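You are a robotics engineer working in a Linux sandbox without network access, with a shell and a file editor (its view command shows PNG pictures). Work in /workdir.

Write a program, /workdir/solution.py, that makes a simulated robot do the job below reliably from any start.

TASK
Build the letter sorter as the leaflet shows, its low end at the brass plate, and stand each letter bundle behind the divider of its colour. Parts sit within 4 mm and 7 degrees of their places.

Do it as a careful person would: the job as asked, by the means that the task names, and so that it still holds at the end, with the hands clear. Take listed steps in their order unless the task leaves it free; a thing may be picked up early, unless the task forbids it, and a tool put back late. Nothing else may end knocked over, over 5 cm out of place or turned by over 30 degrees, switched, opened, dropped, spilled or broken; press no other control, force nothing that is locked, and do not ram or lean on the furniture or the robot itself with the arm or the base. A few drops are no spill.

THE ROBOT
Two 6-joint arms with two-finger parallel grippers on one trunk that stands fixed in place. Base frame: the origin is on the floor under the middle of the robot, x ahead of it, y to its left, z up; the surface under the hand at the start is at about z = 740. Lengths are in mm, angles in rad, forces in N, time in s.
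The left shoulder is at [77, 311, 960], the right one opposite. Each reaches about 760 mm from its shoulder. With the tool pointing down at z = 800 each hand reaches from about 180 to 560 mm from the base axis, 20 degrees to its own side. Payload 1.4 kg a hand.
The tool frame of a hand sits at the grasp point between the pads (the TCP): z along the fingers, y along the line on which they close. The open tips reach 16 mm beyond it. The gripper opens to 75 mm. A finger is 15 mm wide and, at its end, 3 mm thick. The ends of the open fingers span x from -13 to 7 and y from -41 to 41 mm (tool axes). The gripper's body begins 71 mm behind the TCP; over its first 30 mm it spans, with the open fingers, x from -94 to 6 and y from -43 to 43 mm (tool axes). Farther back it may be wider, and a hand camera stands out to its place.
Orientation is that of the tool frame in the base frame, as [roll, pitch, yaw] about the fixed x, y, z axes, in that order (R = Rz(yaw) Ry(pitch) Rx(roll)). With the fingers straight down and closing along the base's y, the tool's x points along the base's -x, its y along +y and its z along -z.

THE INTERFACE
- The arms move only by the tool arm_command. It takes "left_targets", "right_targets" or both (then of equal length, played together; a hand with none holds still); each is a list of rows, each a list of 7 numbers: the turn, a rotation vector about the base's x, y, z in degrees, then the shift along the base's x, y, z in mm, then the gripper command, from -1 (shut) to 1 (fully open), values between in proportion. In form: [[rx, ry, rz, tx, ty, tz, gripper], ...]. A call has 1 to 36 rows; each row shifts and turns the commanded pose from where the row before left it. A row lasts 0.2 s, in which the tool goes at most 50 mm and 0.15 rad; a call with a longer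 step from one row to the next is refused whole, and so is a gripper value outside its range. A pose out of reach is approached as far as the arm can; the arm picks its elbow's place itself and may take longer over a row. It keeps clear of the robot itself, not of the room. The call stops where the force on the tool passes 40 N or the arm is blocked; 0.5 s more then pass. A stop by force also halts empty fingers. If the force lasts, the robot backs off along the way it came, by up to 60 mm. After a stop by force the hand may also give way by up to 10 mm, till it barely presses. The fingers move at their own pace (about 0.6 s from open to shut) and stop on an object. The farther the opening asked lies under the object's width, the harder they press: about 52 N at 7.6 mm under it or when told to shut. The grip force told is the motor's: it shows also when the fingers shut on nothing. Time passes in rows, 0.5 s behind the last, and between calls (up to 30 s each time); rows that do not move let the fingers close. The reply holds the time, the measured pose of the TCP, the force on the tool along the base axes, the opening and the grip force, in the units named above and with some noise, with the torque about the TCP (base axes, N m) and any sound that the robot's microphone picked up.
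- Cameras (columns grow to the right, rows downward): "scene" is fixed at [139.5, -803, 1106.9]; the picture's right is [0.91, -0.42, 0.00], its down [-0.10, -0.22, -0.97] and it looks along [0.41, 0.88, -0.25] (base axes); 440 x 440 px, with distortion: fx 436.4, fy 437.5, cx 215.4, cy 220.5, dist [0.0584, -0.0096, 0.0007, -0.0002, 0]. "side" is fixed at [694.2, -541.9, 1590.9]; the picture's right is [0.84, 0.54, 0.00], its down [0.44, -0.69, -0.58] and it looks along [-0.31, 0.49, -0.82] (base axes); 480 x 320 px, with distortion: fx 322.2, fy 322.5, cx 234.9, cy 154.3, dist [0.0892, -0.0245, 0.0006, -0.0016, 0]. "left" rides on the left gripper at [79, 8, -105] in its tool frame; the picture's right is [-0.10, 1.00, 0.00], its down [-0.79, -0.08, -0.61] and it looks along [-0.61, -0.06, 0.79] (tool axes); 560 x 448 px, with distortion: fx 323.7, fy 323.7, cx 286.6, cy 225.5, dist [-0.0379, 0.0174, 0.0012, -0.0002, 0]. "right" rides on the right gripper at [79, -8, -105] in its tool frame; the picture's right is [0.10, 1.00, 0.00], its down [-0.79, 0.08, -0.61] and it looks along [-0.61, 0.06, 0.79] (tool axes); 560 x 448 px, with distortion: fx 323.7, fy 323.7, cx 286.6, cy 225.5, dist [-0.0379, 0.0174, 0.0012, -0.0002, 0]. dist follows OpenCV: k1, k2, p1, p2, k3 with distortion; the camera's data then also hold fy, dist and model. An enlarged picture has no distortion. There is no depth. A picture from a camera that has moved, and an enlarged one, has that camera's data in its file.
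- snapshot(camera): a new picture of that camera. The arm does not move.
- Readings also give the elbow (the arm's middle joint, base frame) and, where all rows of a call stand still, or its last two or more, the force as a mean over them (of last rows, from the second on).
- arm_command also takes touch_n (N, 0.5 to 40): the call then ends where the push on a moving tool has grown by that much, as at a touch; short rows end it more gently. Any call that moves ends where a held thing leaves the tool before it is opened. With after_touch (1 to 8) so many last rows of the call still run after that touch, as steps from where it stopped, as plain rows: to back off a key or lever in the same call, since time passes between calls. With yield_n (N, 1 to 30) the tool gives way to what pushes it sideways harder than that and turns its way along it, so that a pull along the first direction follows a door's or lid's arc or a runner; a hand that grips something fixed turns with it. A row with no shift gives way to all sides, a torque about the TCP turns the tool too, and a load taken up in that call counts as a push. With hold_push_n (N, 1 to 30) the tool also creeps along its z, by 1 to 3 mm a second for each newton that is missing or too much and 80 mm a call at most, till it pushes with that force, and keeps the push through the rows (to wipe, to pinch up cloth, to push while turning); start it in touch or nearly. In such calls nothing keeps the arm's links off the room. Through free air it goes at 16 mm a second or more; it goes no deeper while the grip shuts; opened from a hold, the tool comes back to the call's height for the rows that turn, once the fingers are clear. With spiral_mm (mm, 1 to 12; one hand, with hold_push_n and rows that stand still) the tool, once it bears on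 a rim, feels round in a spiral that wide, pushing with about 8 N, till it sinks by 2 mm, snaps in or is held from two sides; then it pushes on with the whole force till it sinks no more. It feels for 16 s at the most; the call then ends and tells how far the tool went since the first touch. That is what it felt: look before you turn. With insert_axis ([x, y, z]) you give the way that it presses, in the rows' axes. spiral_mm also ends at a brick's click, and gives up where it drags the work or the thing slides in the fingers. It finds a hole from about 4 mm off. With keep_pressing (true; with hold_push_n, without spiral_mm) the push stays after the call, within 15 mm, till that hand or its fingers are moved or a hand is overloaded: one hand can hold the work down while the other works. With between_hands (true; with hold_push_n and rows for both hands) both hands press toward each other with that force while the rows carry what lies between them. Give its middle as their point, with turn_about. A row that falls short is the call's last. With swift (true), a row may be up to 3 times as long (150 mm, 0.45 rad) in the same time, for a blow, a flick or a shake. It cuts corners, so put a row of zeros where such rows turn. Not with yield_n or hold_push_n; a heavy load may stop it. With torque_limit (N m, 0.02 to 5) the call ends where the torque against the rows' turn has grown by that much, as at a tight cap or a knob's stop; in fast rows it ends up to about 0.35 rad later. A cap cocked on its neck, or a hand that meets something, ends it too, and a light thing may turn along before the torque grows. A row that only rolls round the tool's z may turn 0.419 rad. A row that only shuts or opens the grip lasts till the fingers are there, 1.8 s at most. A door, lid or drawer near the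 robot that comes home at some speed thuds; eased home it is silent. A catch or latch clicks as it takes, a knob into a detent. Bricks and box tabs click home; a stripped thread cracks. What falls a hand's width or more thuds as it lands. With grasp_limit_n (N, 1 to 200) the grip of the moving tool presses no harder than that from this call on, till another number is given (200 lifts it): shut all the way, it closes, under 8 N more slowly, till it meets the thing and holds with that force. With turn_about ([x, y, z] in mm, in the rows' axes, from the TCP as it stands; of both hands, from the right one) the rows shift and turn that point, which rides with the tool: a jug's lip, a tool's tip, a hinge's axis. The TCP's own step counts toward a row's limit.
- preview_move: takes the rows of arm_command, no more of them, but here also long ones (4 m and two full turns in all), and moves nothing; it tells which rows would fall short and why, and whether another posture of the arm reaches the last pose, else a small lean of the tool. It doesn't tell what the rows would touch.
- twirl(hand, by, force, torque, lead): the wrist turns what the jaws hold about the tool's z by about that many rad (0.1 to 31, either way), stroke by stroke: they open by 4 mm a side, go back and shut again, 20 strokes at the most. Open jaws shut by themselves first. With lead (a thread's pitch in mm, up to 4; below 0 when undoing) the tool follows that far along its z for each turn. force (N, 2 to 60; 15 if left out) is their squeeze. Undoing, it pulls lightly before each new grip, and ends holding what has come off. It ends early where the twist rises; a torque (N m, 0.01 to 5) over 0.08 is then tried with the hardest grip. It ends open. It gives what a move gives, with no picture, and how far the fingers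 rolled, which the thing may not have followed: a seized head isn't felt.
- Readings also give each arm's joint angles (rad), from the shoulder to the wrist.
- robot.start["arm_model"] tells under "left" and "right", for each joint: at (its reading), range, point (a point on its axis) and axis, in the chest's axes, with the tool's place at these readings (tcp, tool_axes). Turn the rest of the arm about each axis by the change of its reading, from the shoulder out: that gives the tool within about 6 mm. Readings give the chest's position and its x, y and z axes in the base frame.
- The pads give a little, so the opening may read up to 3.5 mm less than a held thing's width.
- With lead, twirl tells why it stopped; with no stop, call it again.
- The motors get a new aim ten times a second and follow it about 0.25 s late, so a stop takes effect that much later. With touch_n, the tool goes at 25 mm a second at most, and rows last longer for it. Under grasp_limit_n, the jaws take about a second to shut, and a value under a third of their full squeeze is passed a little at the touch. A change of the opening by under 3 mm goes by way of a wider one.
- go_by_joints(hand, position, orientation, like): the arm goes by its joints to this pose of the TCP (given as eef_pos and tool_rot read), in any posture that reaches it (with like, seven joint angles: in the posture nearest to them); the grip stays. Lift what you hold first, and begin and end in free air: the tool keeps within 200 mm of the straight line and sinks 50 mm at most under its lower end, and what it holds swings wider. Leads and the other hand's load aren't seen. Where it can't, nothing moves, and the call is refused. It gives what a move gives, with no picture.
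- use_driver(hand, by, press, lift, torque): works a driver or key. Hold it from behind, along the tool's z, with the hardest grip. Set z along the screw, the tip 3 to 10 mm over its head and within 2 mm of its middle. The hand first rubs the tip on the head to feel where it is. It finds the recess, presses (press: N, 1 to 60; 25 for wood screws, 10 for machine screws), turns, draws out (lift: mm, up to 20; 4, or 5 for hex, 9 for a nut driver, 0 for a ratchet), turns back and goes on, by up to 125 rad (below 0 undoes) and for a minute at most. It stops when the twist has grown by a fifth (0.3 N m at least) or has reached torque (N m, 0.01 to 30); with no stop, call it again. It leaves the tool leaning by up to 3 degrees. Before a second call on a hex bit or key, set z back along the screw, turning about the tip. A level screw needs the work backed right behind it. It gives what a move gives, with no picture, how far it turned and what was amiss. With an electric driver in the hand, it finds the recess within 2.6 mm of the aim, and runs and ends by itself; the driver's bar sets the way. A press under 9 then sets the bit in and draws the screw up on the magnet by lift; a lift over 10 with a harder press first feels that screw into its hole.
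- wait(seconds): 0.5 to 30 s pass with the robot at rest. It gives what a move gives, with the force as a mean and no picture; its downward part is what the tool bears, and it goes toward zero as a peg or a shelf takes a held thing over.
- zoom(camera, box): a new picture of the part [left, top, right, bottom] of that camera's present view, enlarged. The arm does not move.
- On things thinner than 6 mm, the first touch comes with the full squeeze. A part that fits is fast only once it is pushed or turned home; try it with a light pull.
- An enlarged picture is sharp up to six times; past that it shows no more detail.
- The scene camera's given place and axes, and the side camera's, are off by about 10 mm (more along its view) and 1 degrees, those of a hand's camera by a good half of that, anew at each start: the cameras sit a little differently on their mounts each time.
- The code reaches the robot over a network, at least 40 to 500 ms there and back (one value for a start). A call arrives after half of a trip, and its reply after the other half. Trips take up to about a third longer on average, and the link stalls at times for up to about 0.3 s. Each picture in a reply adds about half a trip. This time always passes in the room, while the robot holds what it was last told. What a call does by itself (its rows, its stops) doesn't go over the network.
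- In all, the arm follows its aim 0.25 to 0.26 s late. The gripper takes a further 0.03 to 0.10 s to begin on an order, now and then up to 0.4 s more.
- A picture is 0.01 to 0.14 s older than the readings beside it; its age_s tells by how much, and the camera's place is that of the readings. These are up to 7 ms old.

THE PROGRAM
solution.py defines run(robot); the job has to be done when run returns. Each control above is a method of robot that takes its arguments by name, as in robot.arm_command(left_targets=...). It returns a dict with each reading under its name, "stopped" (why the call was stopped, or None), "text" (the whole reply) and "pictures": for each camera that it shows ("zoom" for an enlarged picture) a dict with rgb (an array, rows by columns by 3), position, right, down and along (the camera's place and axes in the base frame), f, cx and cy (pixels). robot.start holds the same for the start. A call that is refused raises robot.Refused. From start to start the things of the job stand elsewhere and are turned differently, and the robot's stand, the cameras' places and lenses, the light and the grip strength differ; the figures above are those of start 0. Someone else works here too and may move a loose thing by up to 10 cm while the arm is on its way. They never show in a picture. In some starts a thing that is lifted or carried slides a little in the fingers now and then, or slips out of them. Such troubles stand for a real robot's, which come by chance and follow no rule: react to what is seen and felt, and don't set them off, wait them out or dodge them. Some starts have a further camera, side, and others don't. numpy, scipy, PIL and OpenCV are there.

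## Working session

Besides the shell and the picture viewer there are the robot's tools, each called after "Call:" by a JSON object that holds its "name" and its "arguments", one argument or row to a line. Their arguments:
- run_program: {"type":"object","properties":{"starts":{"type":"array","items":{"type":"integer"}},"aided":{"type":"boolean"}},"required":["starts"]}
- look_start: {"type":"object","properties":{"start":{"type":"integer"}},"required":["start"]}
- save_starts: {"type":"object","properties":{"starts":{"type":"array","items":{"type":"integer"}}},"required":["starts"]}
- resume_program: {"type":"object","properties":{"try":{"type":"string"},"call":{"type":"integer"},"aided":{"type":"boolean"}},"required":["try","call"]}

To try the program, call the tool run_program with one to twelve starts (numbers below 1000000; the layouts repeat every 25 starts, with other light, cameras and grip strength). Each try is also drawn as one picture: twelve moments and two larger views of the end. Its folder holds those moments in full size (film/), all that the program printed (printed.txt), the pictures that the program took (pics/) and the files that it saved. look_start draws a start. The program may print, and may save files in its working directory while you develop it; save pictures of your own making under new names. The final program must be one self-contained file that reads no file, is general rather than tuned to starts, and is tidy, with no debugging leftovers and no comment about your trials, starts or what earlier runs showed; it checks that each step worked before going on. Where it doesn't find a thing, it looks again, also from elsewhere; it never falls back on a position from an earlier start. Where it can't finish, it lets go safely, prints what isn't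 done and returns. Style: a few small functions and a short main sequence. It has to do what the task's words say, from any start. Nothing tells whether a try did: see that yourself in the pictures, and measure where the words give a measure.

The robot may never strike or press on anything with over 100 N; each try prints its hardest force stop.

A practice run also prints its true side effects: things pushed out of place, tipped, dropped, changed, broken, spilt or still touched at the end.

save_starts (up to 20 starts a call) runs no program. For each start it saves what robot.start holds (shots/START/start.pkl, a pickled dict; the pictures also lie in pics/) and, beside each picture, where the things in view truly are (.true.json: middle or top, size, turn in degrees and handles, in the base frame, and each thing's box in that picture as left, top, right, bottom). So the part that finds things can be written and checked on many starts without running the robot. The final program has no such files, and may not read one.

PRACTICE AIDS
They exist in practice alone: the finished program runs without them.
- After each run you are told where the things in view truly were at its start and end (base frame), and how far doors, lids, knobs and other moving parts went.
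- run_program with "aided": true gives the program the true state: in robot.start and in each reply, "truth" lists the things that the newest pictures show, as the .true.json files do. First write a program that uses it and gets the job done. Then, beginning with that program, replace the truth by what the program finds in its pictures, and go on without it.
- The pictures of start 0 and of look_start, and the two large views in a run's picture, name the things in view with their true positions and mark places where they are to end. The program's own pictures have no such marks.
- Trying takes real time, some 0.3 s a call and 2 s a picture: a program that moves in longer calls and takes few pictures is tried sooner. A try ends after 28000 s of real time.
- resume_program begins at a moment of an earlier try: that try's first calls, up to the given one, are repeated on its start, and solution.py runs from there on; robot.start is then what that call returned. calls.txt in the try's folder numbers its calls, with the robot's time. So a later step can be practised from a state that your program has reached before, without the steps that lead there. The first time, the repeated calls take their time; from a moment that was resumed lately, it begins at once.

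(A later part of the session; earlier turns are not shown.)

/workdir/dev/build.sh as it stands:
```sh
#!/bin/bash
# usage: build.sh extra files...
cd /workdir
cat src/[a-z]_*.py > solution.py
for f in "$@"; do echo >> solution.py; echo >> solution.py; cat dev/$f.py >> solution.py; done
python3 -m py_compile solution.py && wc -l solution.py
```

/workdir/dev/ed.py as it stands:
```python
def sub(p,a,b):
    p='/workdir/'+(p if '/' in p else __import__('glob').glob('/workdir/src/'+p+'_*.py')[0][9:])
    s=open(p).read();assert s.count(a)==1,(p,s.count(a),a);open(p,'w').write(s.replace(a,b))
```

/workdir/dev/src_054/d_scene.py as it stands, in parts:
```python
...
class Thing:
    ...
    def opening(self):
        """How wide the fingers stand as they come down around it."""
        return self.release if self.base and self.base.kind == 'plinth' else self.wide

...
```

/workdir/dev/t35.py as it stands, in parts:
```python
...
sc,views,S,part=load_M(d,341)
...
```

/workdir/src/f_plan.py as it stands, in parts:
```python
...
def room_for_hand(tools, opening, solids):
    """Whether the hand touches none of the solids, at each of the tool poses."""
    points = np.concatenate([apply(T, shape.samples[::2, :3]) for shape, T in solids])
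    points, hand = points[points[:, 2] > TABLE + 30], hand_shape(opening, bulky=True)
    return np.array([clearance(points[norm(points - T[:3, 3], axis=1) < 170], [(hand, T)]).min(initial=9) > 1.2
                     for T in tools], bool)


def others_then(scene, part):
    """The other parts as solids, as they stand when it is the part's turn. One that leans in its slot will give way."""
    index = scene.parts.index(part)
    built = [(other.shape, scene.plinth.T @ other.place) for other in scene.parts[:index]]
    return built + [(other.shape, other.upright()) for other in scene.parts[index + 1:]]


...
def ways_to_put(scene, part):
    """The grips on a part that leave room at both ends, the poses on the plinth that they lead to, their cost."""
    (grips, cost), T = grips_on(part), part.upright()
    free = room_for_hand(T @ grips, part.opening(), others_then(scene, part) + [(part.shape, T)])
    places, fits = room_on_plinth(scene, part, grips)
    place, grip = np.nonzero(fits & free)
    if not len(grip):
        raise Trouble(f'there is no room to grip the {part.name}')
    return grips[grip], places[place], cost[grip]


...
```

```bash
cd /workdir/dev; cat > e48.py <<'E'
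from ed import sub
sub('f', """    free = room_for_hand(T @ grips, part.opening(), others_then(scene, part) + [(part.shape, T)])
""", """    free = room_for_hand(T @ grips, part.wide, [(part.shape, T)])
    free[free] = room_for_hand(T @ grips[free], part.opening(), others_then(scene, part))
""")
E
python3 e48.py; cd ..; grep -n -B14 -A12 '!! sight' runs/055_start18/log.txt | cut -c1-170 | head -50; grep -c examine runs/055_*/log.txt
```

```text
237-192  349    sight r plinth 0.80 (9 8 8 9 9 2) e [-0.2 1.7 -1.2 -0.1 -6.1 -2.5] err [1.1 -6] -0.6
238-193  349    watch 0.59 0.75 off [0.4 -0.2 -0.1 7 -0.3 45.7] hold [-1.2 0.1 0.6 -0.7 -1.3 0.8] err [-1.6 -1.6 -0.3] yaw -0.1 tilt 0
239-194  356    follow l 3 -> [347.9 31 833.1] lag [0.6 -0.5 0.7 3.6 -2.3 -13.3] F [0 2 25]
240-195  356    sight r plinth 0.79 (9 8 7 9 9 2) e [-0.2 1.6 -1.2 -0.1 -6.1 -2.5] err [1.4 -6] -0.6
241-196  356    watch 0.51 0.72 off [0.5 0 -0.1 6.7 -0.4 11.2] hold [-1.3 1.1 0.5 -1.3 -1.4 0.7] err [-0.6 -1.1 -0.8] yaw -0.1 tilt 0
242-196  356    let_go
243-197  362     grip l 16.0 -> 16.0
244-198  364     follow l 4 -> [354.3 30.5 894.5] lag [0.6 0.1 0.4 -0.1 -1.3 1.1] F [1 1 -0]
245-198  364   check_seat
246-199  364    sight r plinth 0.75 (8 8 7 9 9 4 4) e [-0.8 1.3 -1.2 0 -6.3 -3.7] err [1 -9.9] -0.3
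247-199  364    examine
248-200  368     follow r 12 -> [343.6 -330.1 1066] lag [0.2 -0.1 -0.3 -1.2 -0.6 0.2] F [-1 1 -0]
249-201  375     follow l 27 -> [394.5 106.2 960.6] lag [-0.4 -0.4 0.1 1.6 -1.8 0.4] F [1 -1 -1]
250-202  375     lost 0.45 err [1 -9.9] -0.3
251:202  375     !! sight the plinth is not where it was
252-202  375     !! examine the plinth is not where it was
253-202  375    !! check_seat the plinth is not where it was
254-202  375   !! build the plinth is not where it was
255-202  375  recover
256-203  383   follow l 17 -> [355.7 333.3 1046.8] lag [-0.1 0.1 0.8 -3.7 -0.3 0.1] F [-1 0 -0]
257-204  384   follow r 3 -> [341.8 -331.6 1066.5] lag [0.1 -0.2 0.2 0.3 0.4 -0.5] F [-2 0 -1]
258-205  387   follow r 9 -> [263.2 -175.4 1048.3] lag [-0.3 -0.2 0.2 0.8 0.3 1] F [2 0 -0]
259-206  387   search plinth True [371 -36.2] -167 err [-2 3.8] 0.4 shares 0.75 0.45 0.83 0.82 0.83 0.83
260-206  387  build green divider
261-206  387   plinth_slide None
262-207  396   follow r 9 -> [341.9 -329.3 1066.4] lag [0.5 0.3 0.2 -0.9 -1.8 -0.8] F [-1 0 -1]
263-208  401   follow l 16 -> [348.4 46.2 961.1] lag [-0.1 0.4 0 1.2 -0.3 -0.1] F [-2 1 -0]
runs/055_start13/log.txt:3
runs/055_start14/log.txt:1
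runs/055_start18/log.txt:3
runs/055_start19/log.txt:0
runs/055_start303/log.txt:3
runs/055_start409/log.txt:0
runs/055_start410/log.txt:3
runs/055_start420/log.txt:1
```

```bash
cd /workdir/runs; grep -h -A6 examine 055_*/log.txt | grep -v follow | cut -c1-130 | grep -v -e '^--' -e examine; cd 055_start18; python3 -c "
import cv2,numpy as np
a=[cv2.imread(f)[::-1,::-1] for f in ('ov_199_s0.jpg','ov_202_x0.jpg')]
cv2.imwrite('/tmp/o.jpg',np.hstack([cv2.resize(x,(700,560)) for x in a]))"
```

```text
153  250     sight l plinth 0.77 (9 6 8 6) e [-0.4 -2.1 0.4 -4.5 -9.1 3.1] err [-0.8 -5.1] -0.1
154  250     sight l plinth 0.93 (9 9 9 9) e [-0.3 -2 0.4 -4.5 -9.1 3.1] err [-0.7 -4.7] -0.0
154  250   check_seat 0.94 err [-0.8 -0.7 0.1] yaw -0.1 tilt 0
154  250  build blue divider
520  922    sight l plinth 0.86 (8 5 7 9 9 8 5 8 8 9 7 8) e [-0.1 -2 0 0.3 0 3.9] err [1.7 1.3] 0.3
521  922    sight l plinth 0.90 (8 9 7 9 9 9 4 8 8 9 8 8) e [0 -2 0 0.3 0 4] err [1.8 1.6] 0.3
524  929    sight r plinth 0.89 (7 6 7 9 9 9 5 9 9 9 7 8) e [-3.7 0.9 1.6 4.6 -4.3 -7.9] err [-1.4 2] 1.7
525  929    sight r plinth 0.92 (8 7 9 9 9 9 8 8 8 9 8 8) e [-3.7 0.9 1.6 4.6 -4.3 -7.9] err [-1.2 1.9] 1.9
525  929  build green bundle
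525  929   !! build there is no room to grip the green bundle
264  434     sight l plinth 0.79 (7 7 6 8 6 8 8) e [3.1 -1.4 -2 6.9 -3.7 -5.7] err [1 -9.4] -0.3
265  434     sight l plinth 0.82 (7 8 8 4 6 7 9) e [3.1 -1.4 -2 6.9 -3.7 -5.1] err [1.4 -9.6] -0.3
265  434   check_seat 0.91 err [-0.2 0.8 0.2] yaw -0.0 tilt 0
265  434  build yellow divider
202  375     lost 0.45 err [1 -9.9] -0.3
202  375     !! sight the plinth is not where it was
202  375    !! check_seat the plinth is not where it was
202  375   !! build the plinth is not where it was
202  375  recover
236  457     sight l plinth 0.68 (8 7 8 6 7 1 8) e [0.7 2.3 2.9 -4.5 5.6 2] err [-0.3 -0.7] 0.9
237  457     sight l plinth 0.75 (8 8 8 4 8 2 9) e [0.5 2.4 2.9 -4.7 5.3 0.8] err [-1.2 -1.4] 0.9
237  457   check_seat 0.96 err [-0.2 0.9 0.1] yaw -0.2 tilt 0
237  457  build yellow divider
172  292     sight l plinth 0.84 (9 8 8 7 8) e [-1.1 -0.8 1.1 -1.6 -6.5 1.6] err [2.9 -7.6] 0.6
173  292     sight l plinth 0.86 (9 9 9 5 8) e [-0.8 -0.5 1.1 -1.7 -6.4 2.9] err [2.5 -6.2] 0.5
173  292   check_seat 0.90 err [0.1 0.3 0.1] yaw 0.1 tilt 0
173  292  build red divider
205  369     sight l plinth 0.69 (8 6 7 7 7 4) e [-2.1 -1.4 1.1 0.7 -5.9 -3.9] err [5.3 -9] 1.2
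206  369     sight l plinth 0.71 (9 7 7 5 8 4) e [-1.1 -0.9 1.1 0.4 -5.5 1.2] err [4.5 -5.6] 0.6
206  369    !! check_seat the red divider has not stayed in its place
206  369   !! build the red divider has not stayed in its place
259  484     sight l plinth 0.63 (9 4 4 8 9 7 1) e [-0.3 -0.8 1.3 -0.1 4.5 3.4] err [1.9 4.5] 0.6
260  484     sight l plinth 0.58 (8 5 7 5 7 7 1) e [-0.6 -1 1.3 0.1 4.2 2.2] err [2.8 3.8] 0.6
260  484    !! check_seat the green divider has not stayed in its place
260  484   !! build the green divider has not stayed in its place
202  343     sight l plinth 0.88 (9 7 6 9 9 8 8) e [0.5 -0.3 -0.8 4 0.5 -2.2] err [5.3 -2.8] 0.2
203  343     sight l plinth 0.88 (8 7 7 5 8 8 9) e [0.5 -0.2 -0.8 3.9 0.5 -1.9] err [5.5 -2.7] 0.2
203  343   check_seat 0.95 err [-0.5 -0.5 0.1] yaw -0.3 tilt 0
203  343  build yellow divider
343  593    sight l plinth 0.87 (8 0 6 6 4 7 9 9 8 8 9 9) e [0.5 -0.3 -1.4 7.5 4.6 -1.4] err [8.6 0.8] -0.4
344  593    sight l plinth 0.92 (8 0 7 5 9 8 9 9 9 9 9 9) e [0.5 -0.3 -1.4 7.5 4.6 -1.3] err [8.6 0.7] -0.5
347  602    sight r plinth 0.89 (8 6 7 5 6 8 9 8 9 8 9 8) e [1.4 -2.7 -2 2.5 9.7 8] err [7.9 7.2] 0.3
348  602    sight r plinth 0.92 (9 7 7 5 8 9 9 8 9 9 8 8) e [1.4 -2.8 -2 2.5 9.7 8.4] err [8.7 6.9] 0.4
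348  602  build red bundle
348  602   !! build there is no room to grip the red bundle
485  917    sight l plinth 0.88 (8 7 5 8 8 6 9 9 8 8 9 8) e [4.3 -1.5 -1.6 8.2 13.9 -10.6] err [-4.6 -0.7] -1.8
486  917    sight l plinth 0.90 (8 7 7 4 6 8 9 9 9 9 9 9) e [4.3 -1.4 -1.6 8.2 13.9 -10.4] err [-4.4 -0.8] -1.8
```

View /tmp/o.jpg

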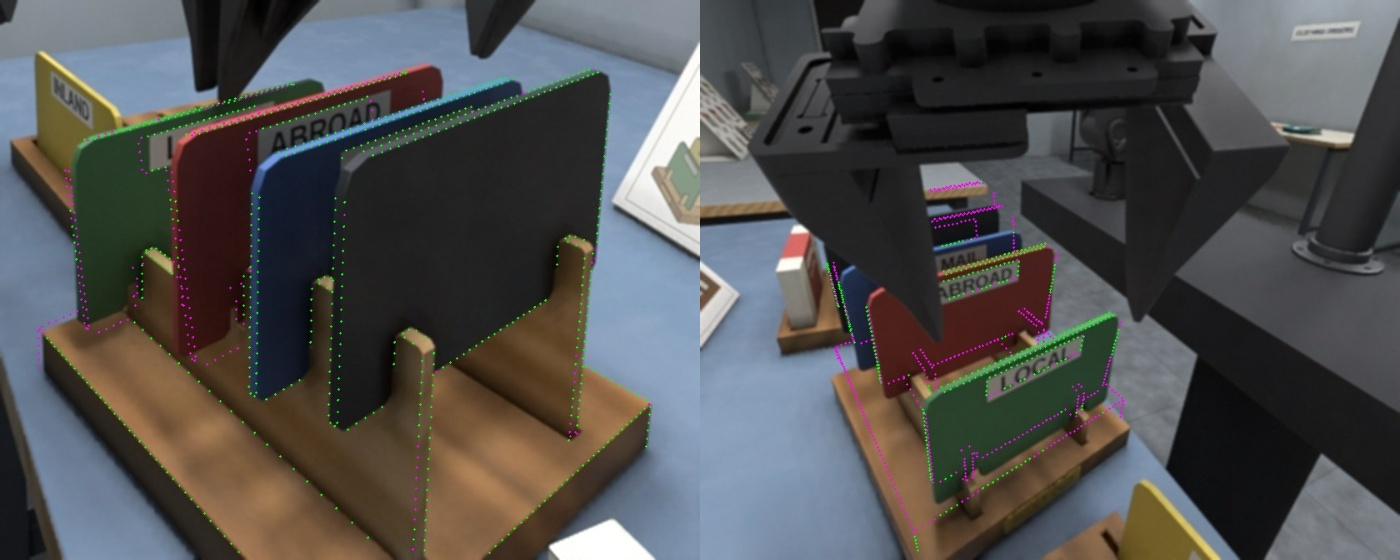

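```bash
cd /workdir; dev/build.sh dbg fault1
```

```text
1971 solution.py
```

Call:
{"name": "run_program", "arguments": {
  "starts": [410,409,303,18,13,14],
  "aided": true
}}

```text
start 410: the program ran to its end; ended at 667 s after 402 calls; force stops 0; side effects: none; picture: runs/056_start410/film.png
truly, at the start (base frame, mm): sorter plinth middle [451.0, 5.0, 752.0], turned -113.0 degrees; stepped rail middle [488.0, 264.0, 797.0], turned -106.0 degrees; stepped rail middle [524.0, 254.0, 797.0], turned -106.0 degrees; green divider middle [417.0, 285.0, 794.0], turned -106.0 degrees; yellow divider middle [311.0, 315.0, 794.0], turned -106.0 degrees; red divider middle [453.0, 275.0, 794.0], turned -106.0 degrees; blue divider middle [346.0, 305.0, 794.0], turned -106.0 degrees; black divider middle [382.0, 295.0, 794.0], turned -106.0 degrees; green letter bundle middle [467.0, -289.0, 793.0], turned -111.0 degrees; yellow letter bundle middle [359.0, -248.0, 793.0], turned -111.0 degrees; red letter bundle middle [522.0, -309.0, 793.0], turned -111.0 degrees; blue letter bundle middle [413.0, -269.0, 793.0], turned -111.0 degrees; board holder middle [417.0, 285.0, 751.0], turned -106.0 degrees; letter holder middle [440.0, -279.0, 753.0], turned -111.0 degrees
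truly, at the end (base frame, mm): sorter plinth middle [397.0, -27.0, 752.0], turned -103.0 degrees; stepped rail middle [386.0, -76.0, 799.0], turned -13.0 degrees; stepped rail middle [409.0, 22.0, 799.0], turned -13.0 degrees; green divider middle [319.0, -8.0, 812.0], turned -103.0 degrees; yellow divider middle [358.0, -18.0, 826.0], turned -103.0 degrees; red divider middle [397.0, -27.0, 840.0], turned -103.0 degrees; blue divider middle [436.0, -35.0, 854.0], turned -103.0 degrees; black divider middle [477.0, -45.0, 868.0], turned -103.0 degrees; green letter bundle middle [338.0, -14.0, 851.0], turned -103.0 degrees; yellow letter bundle middle [378.0, -21.0, 865.0], turned -103.0 degrees; red letter bundle middle [418.0, -31.0, 879.0], turned -103.0 degrees; blue letter bundle middle [456.0, -41.0, 893.0], turned -103.0 degrees; letter holder middle [440.0, -279.0, 753.0], turned -111.0 degrees; board holder middle [417.0, 285.0, 751.0], turned -106.0 degrees
Trouble: the second rail has not gone in.
FAULT black divider [ 1.4 -0.2 15. ] 
FAULT green divider [-2.9  0.6 -1. ] 
FAULT red bundle [-8.8 -0.1  0.6] unchecked
The sorter is built and filled.
calls 402 t 666.7 cpu 105

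start 409: the program ran to its end; ended at 1102 s after 552 calls; force stops 0; side effects: none; picture: runs/056_start409/film.png
truly, at the start (base frame, mm): sorter plinth middle [435.0, -90.0, 752.0], turned -98.0 degrees; stepped rail middle [507.0, 161.0, 797.0], turned -107.0 degrees; stepped rail middle [542.0, 150.0, 797.0], turned -107.0 degrees; green divider middle [436.0, 182.0, 794.0], turned -107.0 degrees; yellow divider middle [330.0, 215.0, 794.0], turned -107.0 degrees; red divider middle [471.0, 172.0, 794.0], turned -107.0 degrees; blue divider middle [365.0, 204.0, 794.0], turned -107.0 degrees; black divider middle [401.0, 193.0, 794.0], turned -107.0 degrees; green letter bundle middle [434.0, -332.0, 793.0], turned -98.0 degrees; yellow letter bundle middle [319.0, -316.0, 793.0], turned -98.0 degrees; red letter bundle middle [491.0, -340.0, 793.0], turned -98.0 degrees; blue letter bundle middle [376.0, -324.0, 793.0], turned -98.0 degrees; letter holder middle [405.0, -328.0, 753.0], turned -98.0 degrees; board holder middle [436.0, 182.0, 751.0], turned -107.0 degrees
truly, at the end (base frame, mm): sorter plinth middle [388.0, -47.0, 752.0], turned -99.0 degrees; stepped rail middle [380.0, -97.0, 799.0], turned -9.0 degrees; stepped rail middle [396.0, 2.0, 799.0], turned -9.0 degrees; green divider middle [306.0, -39.0, 824.0], turned -99.0 degrees; yellow divider middle [349.0, -41.0, 826.0], turned -99.0 degrees; red divider middle [388.0, -47.0, 840.0], turned -99.0 degrees; blue divider middle [427.0, -54.0, 854.0], turned -99.0 degrees; black divider middle [469.0, -60.0, 868.0], turned 81.0 degrees; green letter bundle middle [328.0, -38.0, 851.0], turned -99.0 degrees; yellow letter bundle middle [368.0, -44.0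, 865.0], turned -99.0 degrees; red letter bundle middle [408.0, -51.0, 879.0], turned -99.0 degrees; blue letter bundle middle [447.0, -58.0, 893.0], turned -99.0 degrees; letter holder middle [405.0, -328.0, 753.0], turned -98.0 degrees; board holder middle [412.0, 186.0, 751.0], turned -107.0 degrees
Trouble: the black divider has not gone in.
Trouble: the black divider has not gone in.
Trouble: the black divider has not gone in.
Trouble: the black divider has not gone in.
Trouble: the black divider has not gone in.
FAULT black divider [ 5.2 -1.9  1.5] 
FAULT green divider [ 2.3 -0.1 11.1] unchecked
FAULT red bundle [6.2 0.4 0.1] 
Trouble: the red bundle has not stayed in its place.
The sorter is built and filled.
calls 552 t 1102.3 cpu 332

start 303: the program ran to its end; ended at 1031 s after 538 calls; force stops 0; side effects: none; picture: runs/056_start303/film.png
truly, at the start (base frame, mm): sorter plinth middle [468.0, -5.0, 752.0], turned -178.0 degrees; stepped rail middle [567.0, 322.0, 797.0], turned -67.0 degrees; stepped rail middle [601.0, 336.0, 797.0], turned -67.0 degrees; green divider middle [499.0, 293.0, 794.0], turned -67.0 degrees; yellow divider middle [397.0, 249.0, 794.0], turned -67.0 degrees; red divider middle [533.0, 307.0, 794.0], turned -67.0 degrees; blue divider middle [431.0, 264.0, 794.0], turned -67.0 degrees; black divider middle [465.0, 278.0, 794.0], turned -67.0 degrees; green letter bundle middle [536.0, -259.0, 793.0], turned -83.0 degrees; yellow letter bundle middle [421.0, -274.0, 793.0], turned -83.0 degrees; red letter bundle middle [594.0, -251.0, 793.0], turned -83.0 degrees; blue letter bundle middle [479.0, -266.0, 793.0], turned -83.0 degrees; letter holder middle [507.0, -262.0, 753.0], turned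 -83.0 degrees; board holder middle [499.0, 293.0, 751.0], turned -67.0 degrees
truly, at the end (base frame, mm): sorter plinth middle [388.0, -20.0, 752.0], turned -178.0 degrees; stepped rail middle [338.0, -22.0, 799.0], turned -88.0 degrees; stepped rail middle [438.0, -19.0, 799.0], turned -88.0 degrees; green divider middle [386.0, 60.0, 812.0], turned -178.0 degrees; yellow divider middle [387.0, 20.0, 826.0], turned 2.0 degrees; red divider middle [389.0, -20.0, 840.0], turned -178.0 degrees; blue divider middle [390.0, -60.0, 854.0], turned 2.0 degrees; black divider middle [391.0, -100.0, 868.0], turned 2.0 degrees; green letter bundle middle [386.0, 40.0, 851.0], turned -178.0 degrees; yellow letter bundle middle [386.0, 1.0, 865.0], turned -178.0 degrees; red letter bundle middle [389.0, -39.0, 879.0], turned -177.0 degrees; blue letter bundle middle [392.0, -79.0, 893.0], turned -178.0 degrees; board holder middle [504.0, 293.0, 751.0], turned -68.0 degrees; letter holder middle [509.0, -263.0, 753.0], turned -83.0 degrees
FAULT red divider [ 4.9  0.  11.7] 
Trouble: the red divider has not stayed in its place.
FAULT green divider [ 6.6  0.5 11.8] 
Trouble: the green divider has not stayed in its place.
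FAULT green bundle [ 6.9 -0.6  0.5] 
Trouble: the green bundle has not stayed in its place.
The sorter is built and filled.
calls 538 t 1030.8 cpu 281

start 18: the program ran to its end; ended at 1405 s after 588 calls; force stops 3, the hardest at 46 N; side effects: none; picture: runs/056_start18/film.png
truly, at the start (base frame, mm): sorter plinth middle [462.0, -52.0, 752.0], turned -167.0 degrees; stepped rail middle [501.0, 220.0, 797.0], turned -84.0 degrees; stepped rail middle [538.0, 223.0, 797.0], turned -84.0 degrees; green divider middle [427.0, 213.0, 794.0], turned -84.0 degrees; yellow divider middle [317.0, 202.0, 794.0], turned -84.0 degrees; red divider middle [464.0, 216.0, 794.0], turned -84.0 degrees; blue divider middle [354.0, 205.0, 794.0], turned -84.0 degrees; black divider middle [390.0, 209.0, 794.0], turned -84.0 degrees; green letter bundle middle [453.0, -284.0, 793.0], turned -93.0 degrees; yellow letter bundle middle [338.0, -278.0, 793.0], turned -93.0 degrees; red letter bundle middle [511.0, -287.0, 793.0], turned -93.0 degrees; blue letter bundle middle [396.0, -281.0, 793.0], turned -93.0 degrees; letter holder middle [425.0, -282.0, 753.0], turned -93.0 degrees; board holder middle [427.0, 213.0, 751.0], turned -84.0 degrees; sorter leaflet middle [729.0, -175.0, 873.0], turned -99.0 degrees
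truly, at the end (base frame, mm): sorter plinth middle [376.0, -41.0, 752.0], turned -167.0 degrees; stepped rail middle [327.0, -53.0, 799.0], turned -77.0 degrees; stepped rail middle [424.0, -30.0, 799.0], turned -77.0 degrees; green divider middle [357.0, 37.0, 812.0], turned -167.0 degrees; yellow divider middle [366.0, -2.0, 826.0], turned -167.0 degrees; red divider middle [356.0, -45.0, 852.0], turned -167.0 degrees; blue divider middle [384.0, -80.0, 854.0], turned -167.0 degrees; black divider middle [394.0, -119.0, 868.0], turned 13.0 degrees; green letter bundle middle [363.0, 17.0, 851.0], turned -166.0 degrees; yellow letter bundle middle [371.0, -21.0, 865.0], turned -166.0 degrees; red letter bundle middle [381.0, -61.0, 879.0], turned -166.0 degrees; blue letter bundle middle [390.0, -99.0, 893.0], turned -166.0 degrees; board holder middle [427.0, 213.0, 751.0], turned -84.0 degrees; letter holder middle [425.0, -282.0, 753.0], turned -93.0 degrees
FAULT red divider [ 7.  -0.  11.7] unchecked
FAULT green divider [ 6.3  0.  11.1] 
Trouble: the green divider has not stayed in its place.
Trouble: the green divider has not gone in.
FAULT red bundle [ 7.8  0.2 -0.1] 
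Trouble: the red bundle has not stayed in its place.
Trouble: the right hand does not settle where it should.
Trouble: the right hand was stopped in row 7 (right hand): the force on the tool passed its limit at 46 N (the readings are from after the stop).
Trouble: the right hand does not settle where it should.
Trouble: the right hand was stopped in row 7 (right hand): the force on the tool passed its limit at 45 N (the readings are from after the stop).
Trouble: the right hand does not settle where it should.
Trouble: the right hand has been held up on its way.
Trouble: the right hand does not settle where it should.
Trouble: the right hand was stopped in row 6 (right hand): the force on the tool passed its limit at 45 N (the readings are from after the stop).
Trouble: there is no room to grip the red divider.
Trouble: there is no room to grip the red divider.
Trouble: there is no room to grip the red divider.
Trouble: there is no room to grip the red divider.
Trouble: there is no room to grip the red divider.
Trouble: there is no room to grip the red divider.
Trouble: there is no room to grip the red divider.
Trouble: there is no room to grip the red divider.
Trouble: there is no room to grip the red divider.
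Trouble: there is no room to grip the red divider.
Trouble: there is no room to grip the red divider.
Trouble: there is no room to grip the red divider.
Giving up: there is no room to grip the red divider.
Not in place: red divider.
calls 588 t 1404.8 cpu 708

start 13: the program ran to its end; ended at 981 s after 535 calls; force stops 0; side effects: none; picture: runs/056_start13/film.png
truly, at the start (base frame, mm): sorter plinth middle [486.0, -22.0, 752.0], turned 82.0 degrees; stepped rail middle [558.0, 234.0, 797.0], turned -93.0 degrees; stepped rail middle [595.0, 232.0, 797.0], turned -93.0 degrees; green divider middle [484.0, 237.0, 794.0], turned -93.0 degrees; yellow divider middle [373.0, 242.0, 794.0], turned -93.0 degrees; red divider middle [521.0, 235.0, 794.0], turned -93.0 degrees; blue divider middle [410.0, 241.0, 794.0], turned -93.0 degrees; black divider middle [447.0, 239.0, 794.0], turned -93.0 degrees; green letter bundle middle [566.0, -278.0, 793.0], turned -101.0 degrees; yellow letter bundle middle [452.0, -255.0, 793.0], turned -101.0 degrees; red letter bundle middle [622.0, -289.0, 793.0], turned -101.0 degrees; blue letter bundle middle [509.0, -267.0, 793.0], turned -101.0 degrees; letter holder middle [537.0, -272.0, 753.0], turned -101.0 degrees; board holder middle [484.0, 237.0, 751.0], turned -93.0 degrees
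truly, at the end (base frame, mm): sorter plinth middle [398.0, -25.0, 752.0], turned 81.0 degrees; stepped rail middle [406.0, 24.0, 799.0], turned 171.0 degrees; stepped rail middle [390.0, -74.0, 799.0], turned 171.0 degrees; green divider middle [477.0, -38.0, 812.0], turned 81.0 degrees; yellow divider middle [438.0, -32.0, 826.0], turned 80.0 degrees; red divider middle [398.0, -25.0, 840.0], turned 80.0 degrees; blue divider middle [359.0, -18.0, 854.0], turned 80.0 degrees; black divider middle [317.0, -11.0, 868.0], turned 80.0 degrees; green letter bundle middle [457.0, -34.0, 851.0], turned 81.0 degrees; yellow letter bundle middle [419.0, -28.0, 865.0], turned 81.0 degrees; red letter bundle middle [378.0, -23.0, 879.0], turned 80.0 degrees; blue letter bundle middle [339.0, -14.0, 893.0], turned 80.0 degrees; board holder middle [443.0, 236.0, 751.0], turned -94.0 degrees; letter holder middle [549.0, -282.0, 753.0], turned -100.0 degrees
FAULT green divider [-7.9 -0.6 13.8] 
Trouble: the green divider has not stayed in its place.
Trouble: the board holder is not where it was.
FAULT yellow divider [-7.4 -0.5 12. ] 
Trouble: the yellow divider has not stayed in its place.
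FAULT green bundle [-7.2  0.2  0.2] unchecked
The sorter is built and filled.
calls 535 t 981.2 cpu 171

start 14: the program ran to its end; ended at 1040 s after 532 calls; force stops 0; side effects: none; picture: runs/056_start14/film.png
truly, at the start (base frame, mm): sorter plinth middle [472.0, 1.0, 752.0], turned -98.0 degrees; stepped rail middle [584.0, 239.0, 797.0], turned -105.0 degrees; stepped rail middle [620.0, 230.0, 797.0], turned -105.0 degrees; green divider middle [512.0, 258.0, 794.0], turned -105.0 degrees; yellow divider middle [405.0, 287.0, 794.0], turned -105.0 degrees; red divider middle [548.0, 249.0, 794.0], turned -105.0 degrees; blue divider middle [441.0, 277.0, 794.0], turned -105.0 degrees; black divider middle [477.0, 268.0, 794.0], turned -105.0 degrees; green letter bundle middle [503.0, -246.0, 793.0], turned -79.0 degrees; yellow letter bundle middle [389.0, -268.0, 793.0], turned -79.0 degrees; red letter bundle middle [559.0, -234.0, 793.0], turned -79.0 degrees; blue letter bundle middle [446.0, -257.0, 793.0], turned -79.0 degrees; board holder middle [512.0, 258.0, 751.0], turned -105.0 degrees; letter holder middle [474.0, -251.0, 753.0], turned -79.0 degrees
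truly, at the end (base frame, mm): sorter plinth middle [405.0, -49.0, 752.0], turned -104.0 degrees; stepped rail middle [393.0, -98.0, 799.0], turned -14.0 degrees; stepped rail middle [418.0, 0.0, 799.0], turned -14.0 degrees; green divider middle [328.0, -29.0, 812.0], turned -104.0 degrees; yellow divider middle [366.0, -33.0, 838.0], turned -104.0 degrees; red divider middle [405.0, -49.0, 840.0], turned -104.0 degrees; blue divider middle [445.0, -59.0, 854.0], turned -104.0 degrees; black divider middle [483.0, -68.0, 868.0], turned 76.0 degrees; green letter bundle middle [347.0, -35.0, 851.0], turned -104.0 degrees; yellow letter bundle middle [386.0, -44.0, 865.0], turned -104.0 degrees; red letter bundle middle [423.0, -52.0, 879.0], turned -104.0 degrees; blue letter bundle middle [465.0, -64.0, 893.0], turned -104.0 degrees; letter holder middle [474.0, -252.0, 753.0], turned -79.0 degrees; board holder middle [505.0, 238.0, 751.0], turned -110.0 degrees
Trouble: the left hand has been held up on its way.
Trouble: the left hand has been held up on its way.
Trouble: the left hand has been held up on its way.
Trouble: the left hand has been held up on its way.
Trouble: the left hand has been held up on its way.
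Trouble: the left hand does not settle where it should.
Trouble: the left arm has come to the end of its reach.
FAULT green divider [-8.5  0.7 10.7] 
Trouble: the green divider has not stayed in its place.
FAULT yellow divider [-6.5  0.8 12.1] unchecked
FAULT green bundle [-7.  -0.4 -0. ] 
Trouble: the green bundle has not stayed in its place.
Trouble: there is no room to grip the yellow divider.
Trouble: there is no room to grip the yellow divider.
Trouble: there is no room to grip the yellow divider.
Trouble: there is no room to grip the yellow divider.
Trouble: there is no room to grip the yellow divider.
Trouble: there is no room to grip the yellow divider.
Trouble: there is no room to grip the yellow divider.
Trouble: there is no room to grip the yellow divider.
Trouble: there is no room to grip the yellow divider.
Trouble: there is no room to grip the yellow divider.
Trouble: there is no room to grip the yellow divider.
Trouble: there is no room to grip the yellow divider.
Giving up: there is no room to grip the yellow divider.
Not in place: yellow divider.
calls 532 t 1040.3 cpu 325
```

```bash
cd /workdir; grep -e 'build ' -e '!! ' runs/056_start14/log.txt | grep -v '!! build' | cut -c1-110 | head -40; echo; grep -e 'build ' -e '!! ' runs/056_start18/log.txt | grep -v '!! build' | cut -c1-110 | sed -n 10,50p
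```

```text
 17   30  build first rail
 87  153  build second rail
 98  180    !! put the left hand has been held up on its way
 98  180  build second rail
102  191    !! put the left hand has been held up on its way
102  191  build second rail
106  203    !! put the left hand has been held up on its way
106  203  build second rail
110  215    !! put the left hand has been held up on its way
110  215  build second rail
134  265    !! put the left hand has been held up on its way
134  265  build second rail
151  285    !! put_back the left hand does not settle where it should
151  285  build second rail
155  299    !! follow the left arm has come to the end of its reach
155  299    !! put the left arm has come to the end of its reach
155  299  build second rail
178  325  build black divider
206  372  build blue divider
232  412  build red divider
260  458  build green divider
288  507    !! check_seat the green divider has not stayed in its place
288  507  build green divider
322  563  build yellow divider
368  646  build red bundle
402  727  build blue bundle
426  780  build green bundle
455  847    !! check_seat the green bundle has not stayed in its place
455  847  build green bundle
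492  925  build yellow bundle
530 1011  build yellow divider
530 1011  build yellow divider
530 1011  build yellow divider
530 1011  build yellow divider
530 1011  build yellow divider
530 1011  build yellow divider
530 1011  build yellow divider
530 1011  build yellow divider
530 1011  build yellow divider
530 1011  build yellow divider

237  439    !! put the green divider has not gone in
237  439  build green divider
254  480  build yellow divider
280  542  build red bundle
314  629    !! check_seat the red bundle has not stayed in its place
314  629  build red bundle
351  705  build blue bundle
378  768  build green bundle
402  833  build yellow bundle
438  935    !! put the right hand does not settle where it should
438  935  build yellow bundle
444  957    !! follow the right hand was stopped in row 7 (right hand): the force on the tool passed its limit
444  957    !! put the right hand was stopped in row 7 (right hand): the force on the tool passed its limit at
444  957  build yellow bundle
476 1039    !! put the right hand does not settle where it should
476 1039  build yellow bundle
482 1059    !! follow the right hand was stopped in row 7 (right hand): the force on the tool passed its limit
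482 1059    !! put the right hand was stopped in row 7 (right hand): the force on the tool passed its limit at
482 1059  build yellow bundle
514 1151    !! put the right hand does not settle where it should
514 1151  build yellow bundle
517 1172    !! put_back the right hand has been held up on its way
517 1172  build yellow bundle
546 1263    !! put the right hand does not settle where it should
546 1263  build yellow bundle
552 1285    !! follow the right hand was stopped in row 6 (right hand): the force on the tool passed its limit
552 1285    !! put the right hand was stopped in row 6 (right hand): the force on the tool passed its limit at
552 1285  build yellow bundle
586 1380  build red divider
586 1380  build red divider
586 1380  build red divider
586 1380  build red divider
586 1380  build red divider
586 1380  build red divider
586 1380  build red divider
586 1380  build red divider
586 1380  build red divider
586 1380  build red divider
586 1380  build red divider
586 1380  build red divider
```

```bash
cd /workdir; awk '$1>=87 && $1<=178' runs/056_start14/log.txt | grep -v -e recover -e '!! build' -e 'slide None' -e 'sight r' | cut -c1-165 | head -90
```

```text
 87  153   check_seat 0.84 err [0.1 0.7 0.1] yaw -0.0 tilt 0
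 87  153  build second rail
 88  160   follow l 26 -> [490.6 190.7 894.2] lag [0.2 -0.1 -0.5 0.9 -0.5 -0.9] F [-1 0 -0]
 89  162   follow r 10 -> [233.7 -265.5 994.8] lag [0.3 0.4 0.1 -1.5 -0.6 0.3] F [1 1 1]
 89  162   take left second rail x 60 lean 30
 90  162    sight l board 0.90 (7 8 8 5 9 9 0) e [0.7 -0.3 -1.8 1.7 4.4 -1.5] err [-1.2 5] 0.5
 91  164    follow l 2 -> [495.3 190.6 874.3] lag [0.1 0.1 0.2 -0.1 0.4 -0.6] F [1 0 1]
 92  164    sight l board 0.89 (7 8 8 5 9 9 0) e [0.7 -0.2 -1.8 1.6 4.4 -1.9] err [-1.1 4.7] 0.3
 93  167    follow l 4 -> [497.1 190.5 813.2] lag [0.2 -0.1 0.6 -1.5 1.2 -0.2] F [0 -1 -0]
 94  168    grip l 0 -> 5.2
 94  168   take width 5.2 off [0.2 -0.1 -0.4 1.5 1.4 2.5]
 95  170   follow l 2 -> [497.4 190.8 835] lag [0.1 -0.2 0.1 -1.8 0.9 3] F [1 0 -1]
 96  170   put second rail
 97  178    follow l 32 -> [455.5 -25 948.2] lag [-11.3 0 3.2 1 -38.3 0.2] F [-1 8 2]
 98  180    follow l 1 -> [456.9 -19.1 948.6] lag [-1.8 0.3 0.4 -1.4 -5.9 -0.4] F [2 -1 2]
 98  180    !! put the left hand has been held up on its way
 98  180  build second rail
 99  186   follow r 6 -> [228.2 -292.9 997.8] lag [-0.2 -0.4 0.1 0.8 -0.2 -0.9] F [0 0 -1]
100  186   put second rail
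101  189    follow l 9 -> [447.6 -49.1 948.9] lag [-15.1 0.8 0.4 -0.4 -54.1 3.9] F [3 5 7]
102  191    follow l 1 -> [449.3 -39.9 949.2] lag [-2.5 0.3 0.2 -1.7 -9.2 -0.3] F [0 2 -0]
102  191    !! put the left hand has been held up on its way
102  191  build second rail
103  197   follow r 5 -> [226.9 -322.6 995.3] lag [0 0.1 -0.3 0.4 0.3 1.7] F [-1 0 -1]
104  197   put second rail
105  200    follow l 9 -> [441.5 -58.2 948.1] lag [-17.5 1.9 -1.3 -5.3 -66.5 7.1] F [4 11 4]
106  203    follow l 1 -> [444.7 -46.6 949] lag [-3.3 0.8 0.3 -3.2 -11.6 -0.9] F [1 2 -0]
106  203    !! put the left hand has been held up on its way
106  203  build second rail
107  210   follow r 8 -> [231.1 -297.4 1023.2] lag [-0.4 0.3 -0.1 -0.5 -1.5 -1.6] F [0 0 -0]
108  210   put second rail
109  212    follow l 8 -> [442.5 -58.5 948.4] lag [-18.2 2.1 -0.8 -3.6 -67.7 6.6] F [0 11 4]
110  215    follow l 1 -> [446 -47.2 949] lag [-2.9 0.8 0.2 -3.5 -11.3 -0.6] F [-1 4 -1]
110  215    !! put the left hand has been held up on its way
110  215  build second rail
110  215   plinth_slide [0 0 10 -10 15 0]
110  215   slide plinth [0 0 10 -10 15 0]
111  224    follow l 18 -> [338.1 315.3 1061.9] lag [-0.1 0.1 0.1 -2.3 -1.2 0.6] F [0 0 -1]
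112  229    follow r 22 -> [439.2 -16.2 894.8] lag [-0.2 -0.2 -0.3 -0.6 0.4 1.2] F [-2 -2 -1]
112  229    take right first rail x 20 lean 0
114  231     follow r 3 -> [436.7 -5.4 875.8] lag [0.2 -0.5 0.2 1 1.6 0] F [2 2 0]
116  232     follow r 2 -> [437.2 -4.1 875] lag [0.5 -0.5 0.5 0.5 1.7 1] F [2 2 -0]
118  235     follow r 4 -> [436.2 -3.2 825.7] lag [0.5 -0.1 0.3 0.6 0.5 -2.5] F [0 0 -0]
120  236     follow r 2 -> [436.3 -4.8 820.5] lag [0.4 0.1 0.5 0.5 2.2 -0.8] F [-1 1 0]
122  238     follow r 1 -> [437.9 -4.4 803.2] lag [0.4 -0.1 0.5 0.2 1.4 -2.5] F [0 -1 0]
123  239     grip r 0 -> 5.3
123  239    take width 5.3 off [0.2 0.2 0 0 1.3 -0.9]
124  241    follow r 1 -> [429.8 7 803.6] lag [1.2 0.8 3.2 -5.1 5 -2.4] F [2 -3 3]
125  242    follow r 1 -> [422.3 15.2 802.8] lag [1.5 1.3 3 -8 5.6 -1.2] F [3 -3 2]
127  244    follow r 1 -> [424.8 13.3 804.9] lag [0.2 0 0.6 -1.8 1.3 -1.2] F [0 1 -0]
127  244    let_go
128  245     grip r 18.0 -> 18.0
129  248     follow r 4 -> [423 13.4 877.3] lag [0.1 0.2 0.4 0 1.2 -1.6] F [0 0 0]
130  248   slide dragged [0 0 10.8 -75.8 11.6 -0]
131  257   follow r 21 -> [234.2 -269.1 992.1] lag [0.3 0 0.6 0.8 1.3 -2.9] F [1 0 0]
132  257   put second rail
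133  263    follow l 22 -> [431 -45.4 944.9] lag [-14.6 -2.7 0.5 13.7 -55 9.6] F [0 7 3]
134  265    follow l 1 -> [430.8 -36.9 945.1] lag [-2.3 0.1 0.3 0.2 -8.5 -0.2] F [-1 4 -1]
134  265    !! put the left hand has been held up on its way
134  265  build second rail
134  265   put_back
135  268    follow r 12 -> [352.1 -328.7 1059.2] lag [-0.5 0.5 -0.2 -1.8 -1.8 1] F [-1 0 -2]
136  273    follow l 17 -> [526.4 299.1 943.6] lag [0 -0.1 0.5 0.3 -1.7 -0.4] F [0 0 -2]
137  273    sight l board 0.85 (6 8 8 9 8 0) e [1 2.8 -1.8 -1 4.7 -2.6] err [0.3 3.9] 0.3
138  276    follow l 7 -> [529.6 309.9 845] lag [-1.8 0.8 -0.4 -1.7 -5.6 -3.9] F [1 3 3]
139  276    sight l board 0.86 (7 5 0 9 9 0) e [2.2 2.1 -1.8 -0.5 5.6 0.6] err [2.1 6.5] 0.5
140  278    follow l 2 -> [531.1 313.2 842.3] lag [-3.1 1.1 -1 -3.5 -11.9 -5.3] F [1 4 4]
141  278    sight l board 0.86 (7 5 0 9 9 0) e [2.2 1.9 -1.8 -0.3 5.7 0.6] err [2.4 5.4] 0.4
142  279    follow l 2 -> [531.7 310.5 842.6] lag [-4.7 1.8 -1 -5.6 -16.2 -6.7] F [3 5 4]
143  279    sight l board 0.87 (7 5 0 9 9 0) e [2.3 1.9 -1.8 -0.3 5.7 0.6] err [1.9 4.7] 0.1
144  280    follow l 2 -> [531.2 306.8 842.5] lag [-5.6 1.9 -0.9 -7.5 -19.4 -7.8] F [3 7 5]
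145  280    sight l board 0.86 (7 5 0 9 9 0) e [2.4 1.8 -1.8 -0.2 5.8 0.9] err [2.4 4.2] 0.5
146  282    follow l 2 -> [530.4 302.2 840.8] lag [-5.9 2.4 -1 -8.8 -21.4 -7.5] F [3 8 8]
147  282    sight l board 0.88 (7 5 0 9 9 0) e [2.4 1.6 -1.8 0 5.8 1] err [2.6 3.7] -0.4
148  283    follow l 2 -> [529.9 295 842.2] lag [-6.5 2.7 -1 -9.7 -21.9 -8.8] F [3 8 7]
149  283    sight l board 0.87 (7 6 0 9 9 0) e [2.5 1.4 -1.8 0.1 5.9 1.4] err [1.3 2.9] -0.5
150  285    follow l 2 -> [529.4 288.2 841.9] lag [-6.3 2.9 -1 -10.7 -22 -9.5] F [3 8 6]
151  285    sight l board 0.85 (6 5 0 9 9 0) e [2.6 1.3 -1.8 0.2 5.9 1.4] err [2 3.5] 0.4
151  285    !! put_back the left hand does not settle where it should
151  285  build second rail
152  293   follow r 15 -> [291.2 -314.1 1020.3] lag [0.3 -0.4 0.3 1.5 1.6 -0.2] F [0 -1 1]
153  293   put second rail
154  298    TEXT left hand out of reach, approached as far as the arm can: row 21 (row 21: joint 4 at its end (1 is at the shoulder); short by 5.0 mm and 0.017 rad) 
155  299    follow l 1 -> [463 -24.3 948.5] lag [-1.1 -0.1 -0.4 -0.7 -8.6 0.1] F [2 0 3]
155  299    !! follow the left arm has come to the end of its reach
155  299    !! put the left arm has come to the end of its reach
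155  299  build second rail
156  306   follow r 8 -> [238 -277.3 1017.2] lag [-0.2 0.4 -0.1 -1 0.6 -0.5] F [0 0 0]
157  306   put second rail
158  309    follow l 9 -> [444.9 -120.6 952.3] lag [0 -0.4 -1.2 -0.7 -5.4 2.7] F [2 -3 1]
```

```bash
cd /workdir; awk '$1>=402 && $1<=446' runs/056_start18/log.txt | grep -v -e recover -e '!! build' -e 'slide None' | cut -c1-175 | head -60
```

```text
402  833    sight l plinth 0.66 (5 7 7 9 1 1 7 8 4 5 8) e [-1.6 2 2.3 2.8 -1.2 -0.9] err [11.6 -0.7] 1.2
402  833   check_seat 0.89 err [-0.2 0.9 0.2] yaw -1.1 tilt 0
402  833  build yellow bundle
403  840   follow r 23 -> [347.3 -304.8 983.9] lag [-0.4 -0.4 0.2 -0.3 -2.2 -0.4] F [1 0 0]
404  843   follow l 8 -> [236.6 168.3 1029] lag [-0.2 -0.1 0.5 0.6 0.7 -0.1] F [0 0 1]
404  843   take right yellow bundle x 22 lean 0
405  843    sight r letter 0.84 (8 9) e [-0.5 1.3 0.4 11.2 -4.6 0.8] err [10.2 -4] 1.1
406  847    follow r 8 -> [347.1 -303.8 865.5] lag [-0.1 0.3 -0.4 1.2 0.4 0.3] F [0 -1 -0]
407  847    sight r letter 0.76 (6 9) e [0 1.2 0.4 11.3 -3.8 -0.3] err [10.3 -2.2] 1.0
408  849    follow r 3 -> [349.3 -302.1 824.4] lag [-0.4 0.2 -0.6 0.1 0.5 -0.2] F [0 0 1]
409  851    grip r 0 -> 21.2
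409  851   take width 21.2 off [-0.2 0.1 0.4 -1 -1.3 -0.1]
410  853   follow r 2 -> [349 -302.1 846.6] lag [0 0 -0.1 0.4 0.5 2.6] F [-1 0 -2]
411  853   sight l plinth 0.71 (5 6 6 8 1 2 8 6 8 8 8) e [-1 1.8 2.3 2.9 -0.9 -3.4] err [11 -3.1] 1.2
411  853   put yellow bundle
412  860    follow r 29 -> [346.6 -43.5 1058.2] lag [0.5 0.2 -0.6 0.1 1.8 -0.4] F [-1 -2 -2]
413  860    sight l plinth 0.71 (4 8 6 7 1 1 8 7 8 9 8) e [-1 1.8 2.3 2.9 -0.9 -3.1] err [11.2 -3.2] 1.2
414  860    watch 0.09 0.62 off [-5.6 15.1 0 -1.1 7.3 168] hold [-0.5 0.1 0.1 -1.2 -0.6 -0] err [0.2 0.2 0.2] yaw -0.8 tilt 16
415  870    follow r 6 -> [356.6 -31 976.2] lag [0.1 0 0.6 0.5 -1.6 1.3] F [-1 -1 -2]
416  870    sight l plinth 0.71 (5 7 7 6 2 2 8 7 6 8 9) e [-1 2.1 2.3 2.8 -0.9 -2.7] err [10.4 -3] 1.3
417  870    watch 0.17 0.60 off [-0.9 3 0.1 -1.1 -0.7 83.1] hold [-0.5 0.4 0.1 -1.3 -0.5 0.1] err [-0.3 -0.2 0.1] yaw -0.9 tilt 3
418  881    follow r 5 -> [359.6 -29.2 912.9] lag [-0.1 0.3 0.6 0.7 -1.5 -1.7] F [2 2 7]
419  881    sight l plinth 0.76 (5 7 7 7 4 3 7 8 7 8 9) e [-1 2.1 2.3 2.7 -0.8 -2.4] err [10.4 -2.8] 1.3
420  881    watch 0.34 0.71 off [0 0.2 0 -0.2 0.1 17.8] hold [-0.4 0.4 0 -1.2 -0.5 0.5] err [-0.4 0.7 -0.2] yaw -1.0 tilt 0
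421  890    follow r 2 -> [359.8 -29.4 912.2] lag [-0.2 0 0.8 0.8 -1.1 -4.8] F [2 2 11]
422  890    sight l plinth 0.77 (6 8 7 6 2 4 8 8 7 8 9) e [-1 2 2.3 2.8 -0.8 -2.5] err [10.8 -2.8] 1.2
423  890    watch 0.24 0.71 off [-0.4 -0.2 -0.1 0.5 -0.6 17.6] hold [-0.4 0.4 0 -1.2 -0.4 0.5] err [-0.1 0.4 0.6] yaw -0.1 tilt 1
424  899    follow r 2 -> [358.9 -28.8 912] lag [-0.8 -0.1 0.6 1.9 -1.1 -7.6] F [1 2 16]
425  899    sight l plinth 0.74 (5 7 7 6 2 3 7 8 7 8 9) e [-1 2.1 2.3 2.8 -0.8 -2.4] err [10.7 -2.8] 1.3
426  899    watch 0.32 0.70 off [-0.5 0 -0.1 0.8 -0.3 17.7] hold [-0.3 0.4 -0.1 -1.2 -0.2 0.5] err [-0.7 0 -0.3] yaw -1.1 tilt 1
427  909    follow r 2 -> [358.2 -29.2 912.3] lag [-0.6 -0.5 0.7 3.8 -0.6 -10.6] F [-1 0 18]
428  909    sight l plinth 0.75 (5 8 7 6 1 5 8 8 7 8 8) e [-1 2 2.3 2.8 -0.8 -2.5] err [10.8 -2.9] 1.3
429  909    watch 0.24 0.70 off [0 -0.4 -0.1 1.9 0.7 17.4] hold [-0.3 0.3 0 -1.2 -0.2 0.5] err [0.1 0.6 0.4] yaw -0.1 tilt 0
430  918    follow r 2 -> [358 -29.7 912.1] lag [-0.5 -0.6 0.8 5.9 0.2 -13.2] F [1 1 23]
431  918    sight l plinth 0.76 (5 7 8 6 2 5 8 8 7 8 9) e [-1 2 2.3 2.8 -0.9 -2.4] err [10.8 -2.9] 1.3
432  918    watch 0.22 0.68 off [0 -0.2 -0.2 2.5 0.3 17.4] hold [-0.2 0.4 -0.1 -1.1 0 0.6] err [-0.1 0.3 0.4] yaw -0.2 tilt 0
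433  927    follow r 2 -> [357 -30.8 911.1] lag [-0.1 -1.4 0.8 9.5 1.9 -15] F [1 1 29]
434  927    sight l plinth 0.78 (6 8 7 6 1 5 8 8 7 8 9) e [-1 2 2.3 2.8 -0.8 -2.4] err [10.8 -2.9] 1.3
435  927    watch 0.18 0.69 off [0 -0.4 0 3.4 -0.3 17.2] hold [-0.2 0.3 0 -1.1 -0.1 0.5] err [-0.5 0 0.2] yaw -1.0 tilt 0
436  935    follow r 2 -> [357.5 -30.2 910.9] lag [0.2 -2.3 0.8 11.7 3.2 -16.8] F [0 2 29]
437  935    sight l plinth 0.77 (5 6 8 6 2 5 8 8 7 8 9) e [-1 2.1 2.3 2.8 -0.8 -2.3] err [10.8 -2.9] 1.3
438  935    watch 0.19 0.71 off [0 -1 0.1 4.2 -0.3 17] hold [-0.2 0.3 -0.1 -1.1 0 0.5] err [-0.1 0 -0] yaw -0.9 tilt 1
438  935    !! put the right hand does not settle where it should
438  935  build yellow bundle
439  945   follow l 4 -> [261.7 164 999.4] lag [0 0.2 -0.5 -0.9 -2.1 0.1] F [0 0 1]
440  945   sight l plinth 0.76 (5 6 6 3 2 3 8 4 6 7 8) e [-1.1 2.2 2.3 2.7 -0.9 -2.5] err [10.1 -2.5] 1.2
440  945   put yellow bundle
441  947    follow r 1 -> [357.9 -27.8 916.2] lag [-0.1 -2.3 0.8 10.8 1.8 -12.5] F [0 1 23]
442  947    sight l plinth 0.80 (6 8 7 6 4 4 8 7 6 8 9) e [-1.1 2.3 2.3 2.7 -0.9 -2.3] err [10.7 -2.6] 1.4
443  947    watch 0.27 0.69 off [0.1 -1.2 0.1 4.6 -0.4 16.8] hold [-0.2 0.4 0 -1.2 -0.2 0.3] err [0.2 -0.1 -0.2] yaw -0.9 tilt 1
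444  957    STOPPED stopped in row 7 (right hand): the force on the tool passed its limit at 46 N (the readings are from after the stop); the commanded pose is now the measure
444  957    !! follow the right hand was stopped in row 7 (right hand): the force on the tool passed its limit at 46 N (the readings are from after the stop)
444  957    !! put the right hand was stopped in row 7 (right hand): the force on the tool passed its limit at 46 N (the readings are from after the stop)
444  957  build yellow bundle
445  959   follow l 5 -> [231.8 196.3 1058.9] lag [0.2 0 0 -0.5 0.5 2.5] F [-1 0 -0]
446  959   sight l plinth 0.74 (5 6 6 4 2 3 8 5 7 6 8) e [-1.2 2 2.3 2.9 -1 -2.2] err [11.3 -1.3] 1.3
446  959   put yellow bundle
```

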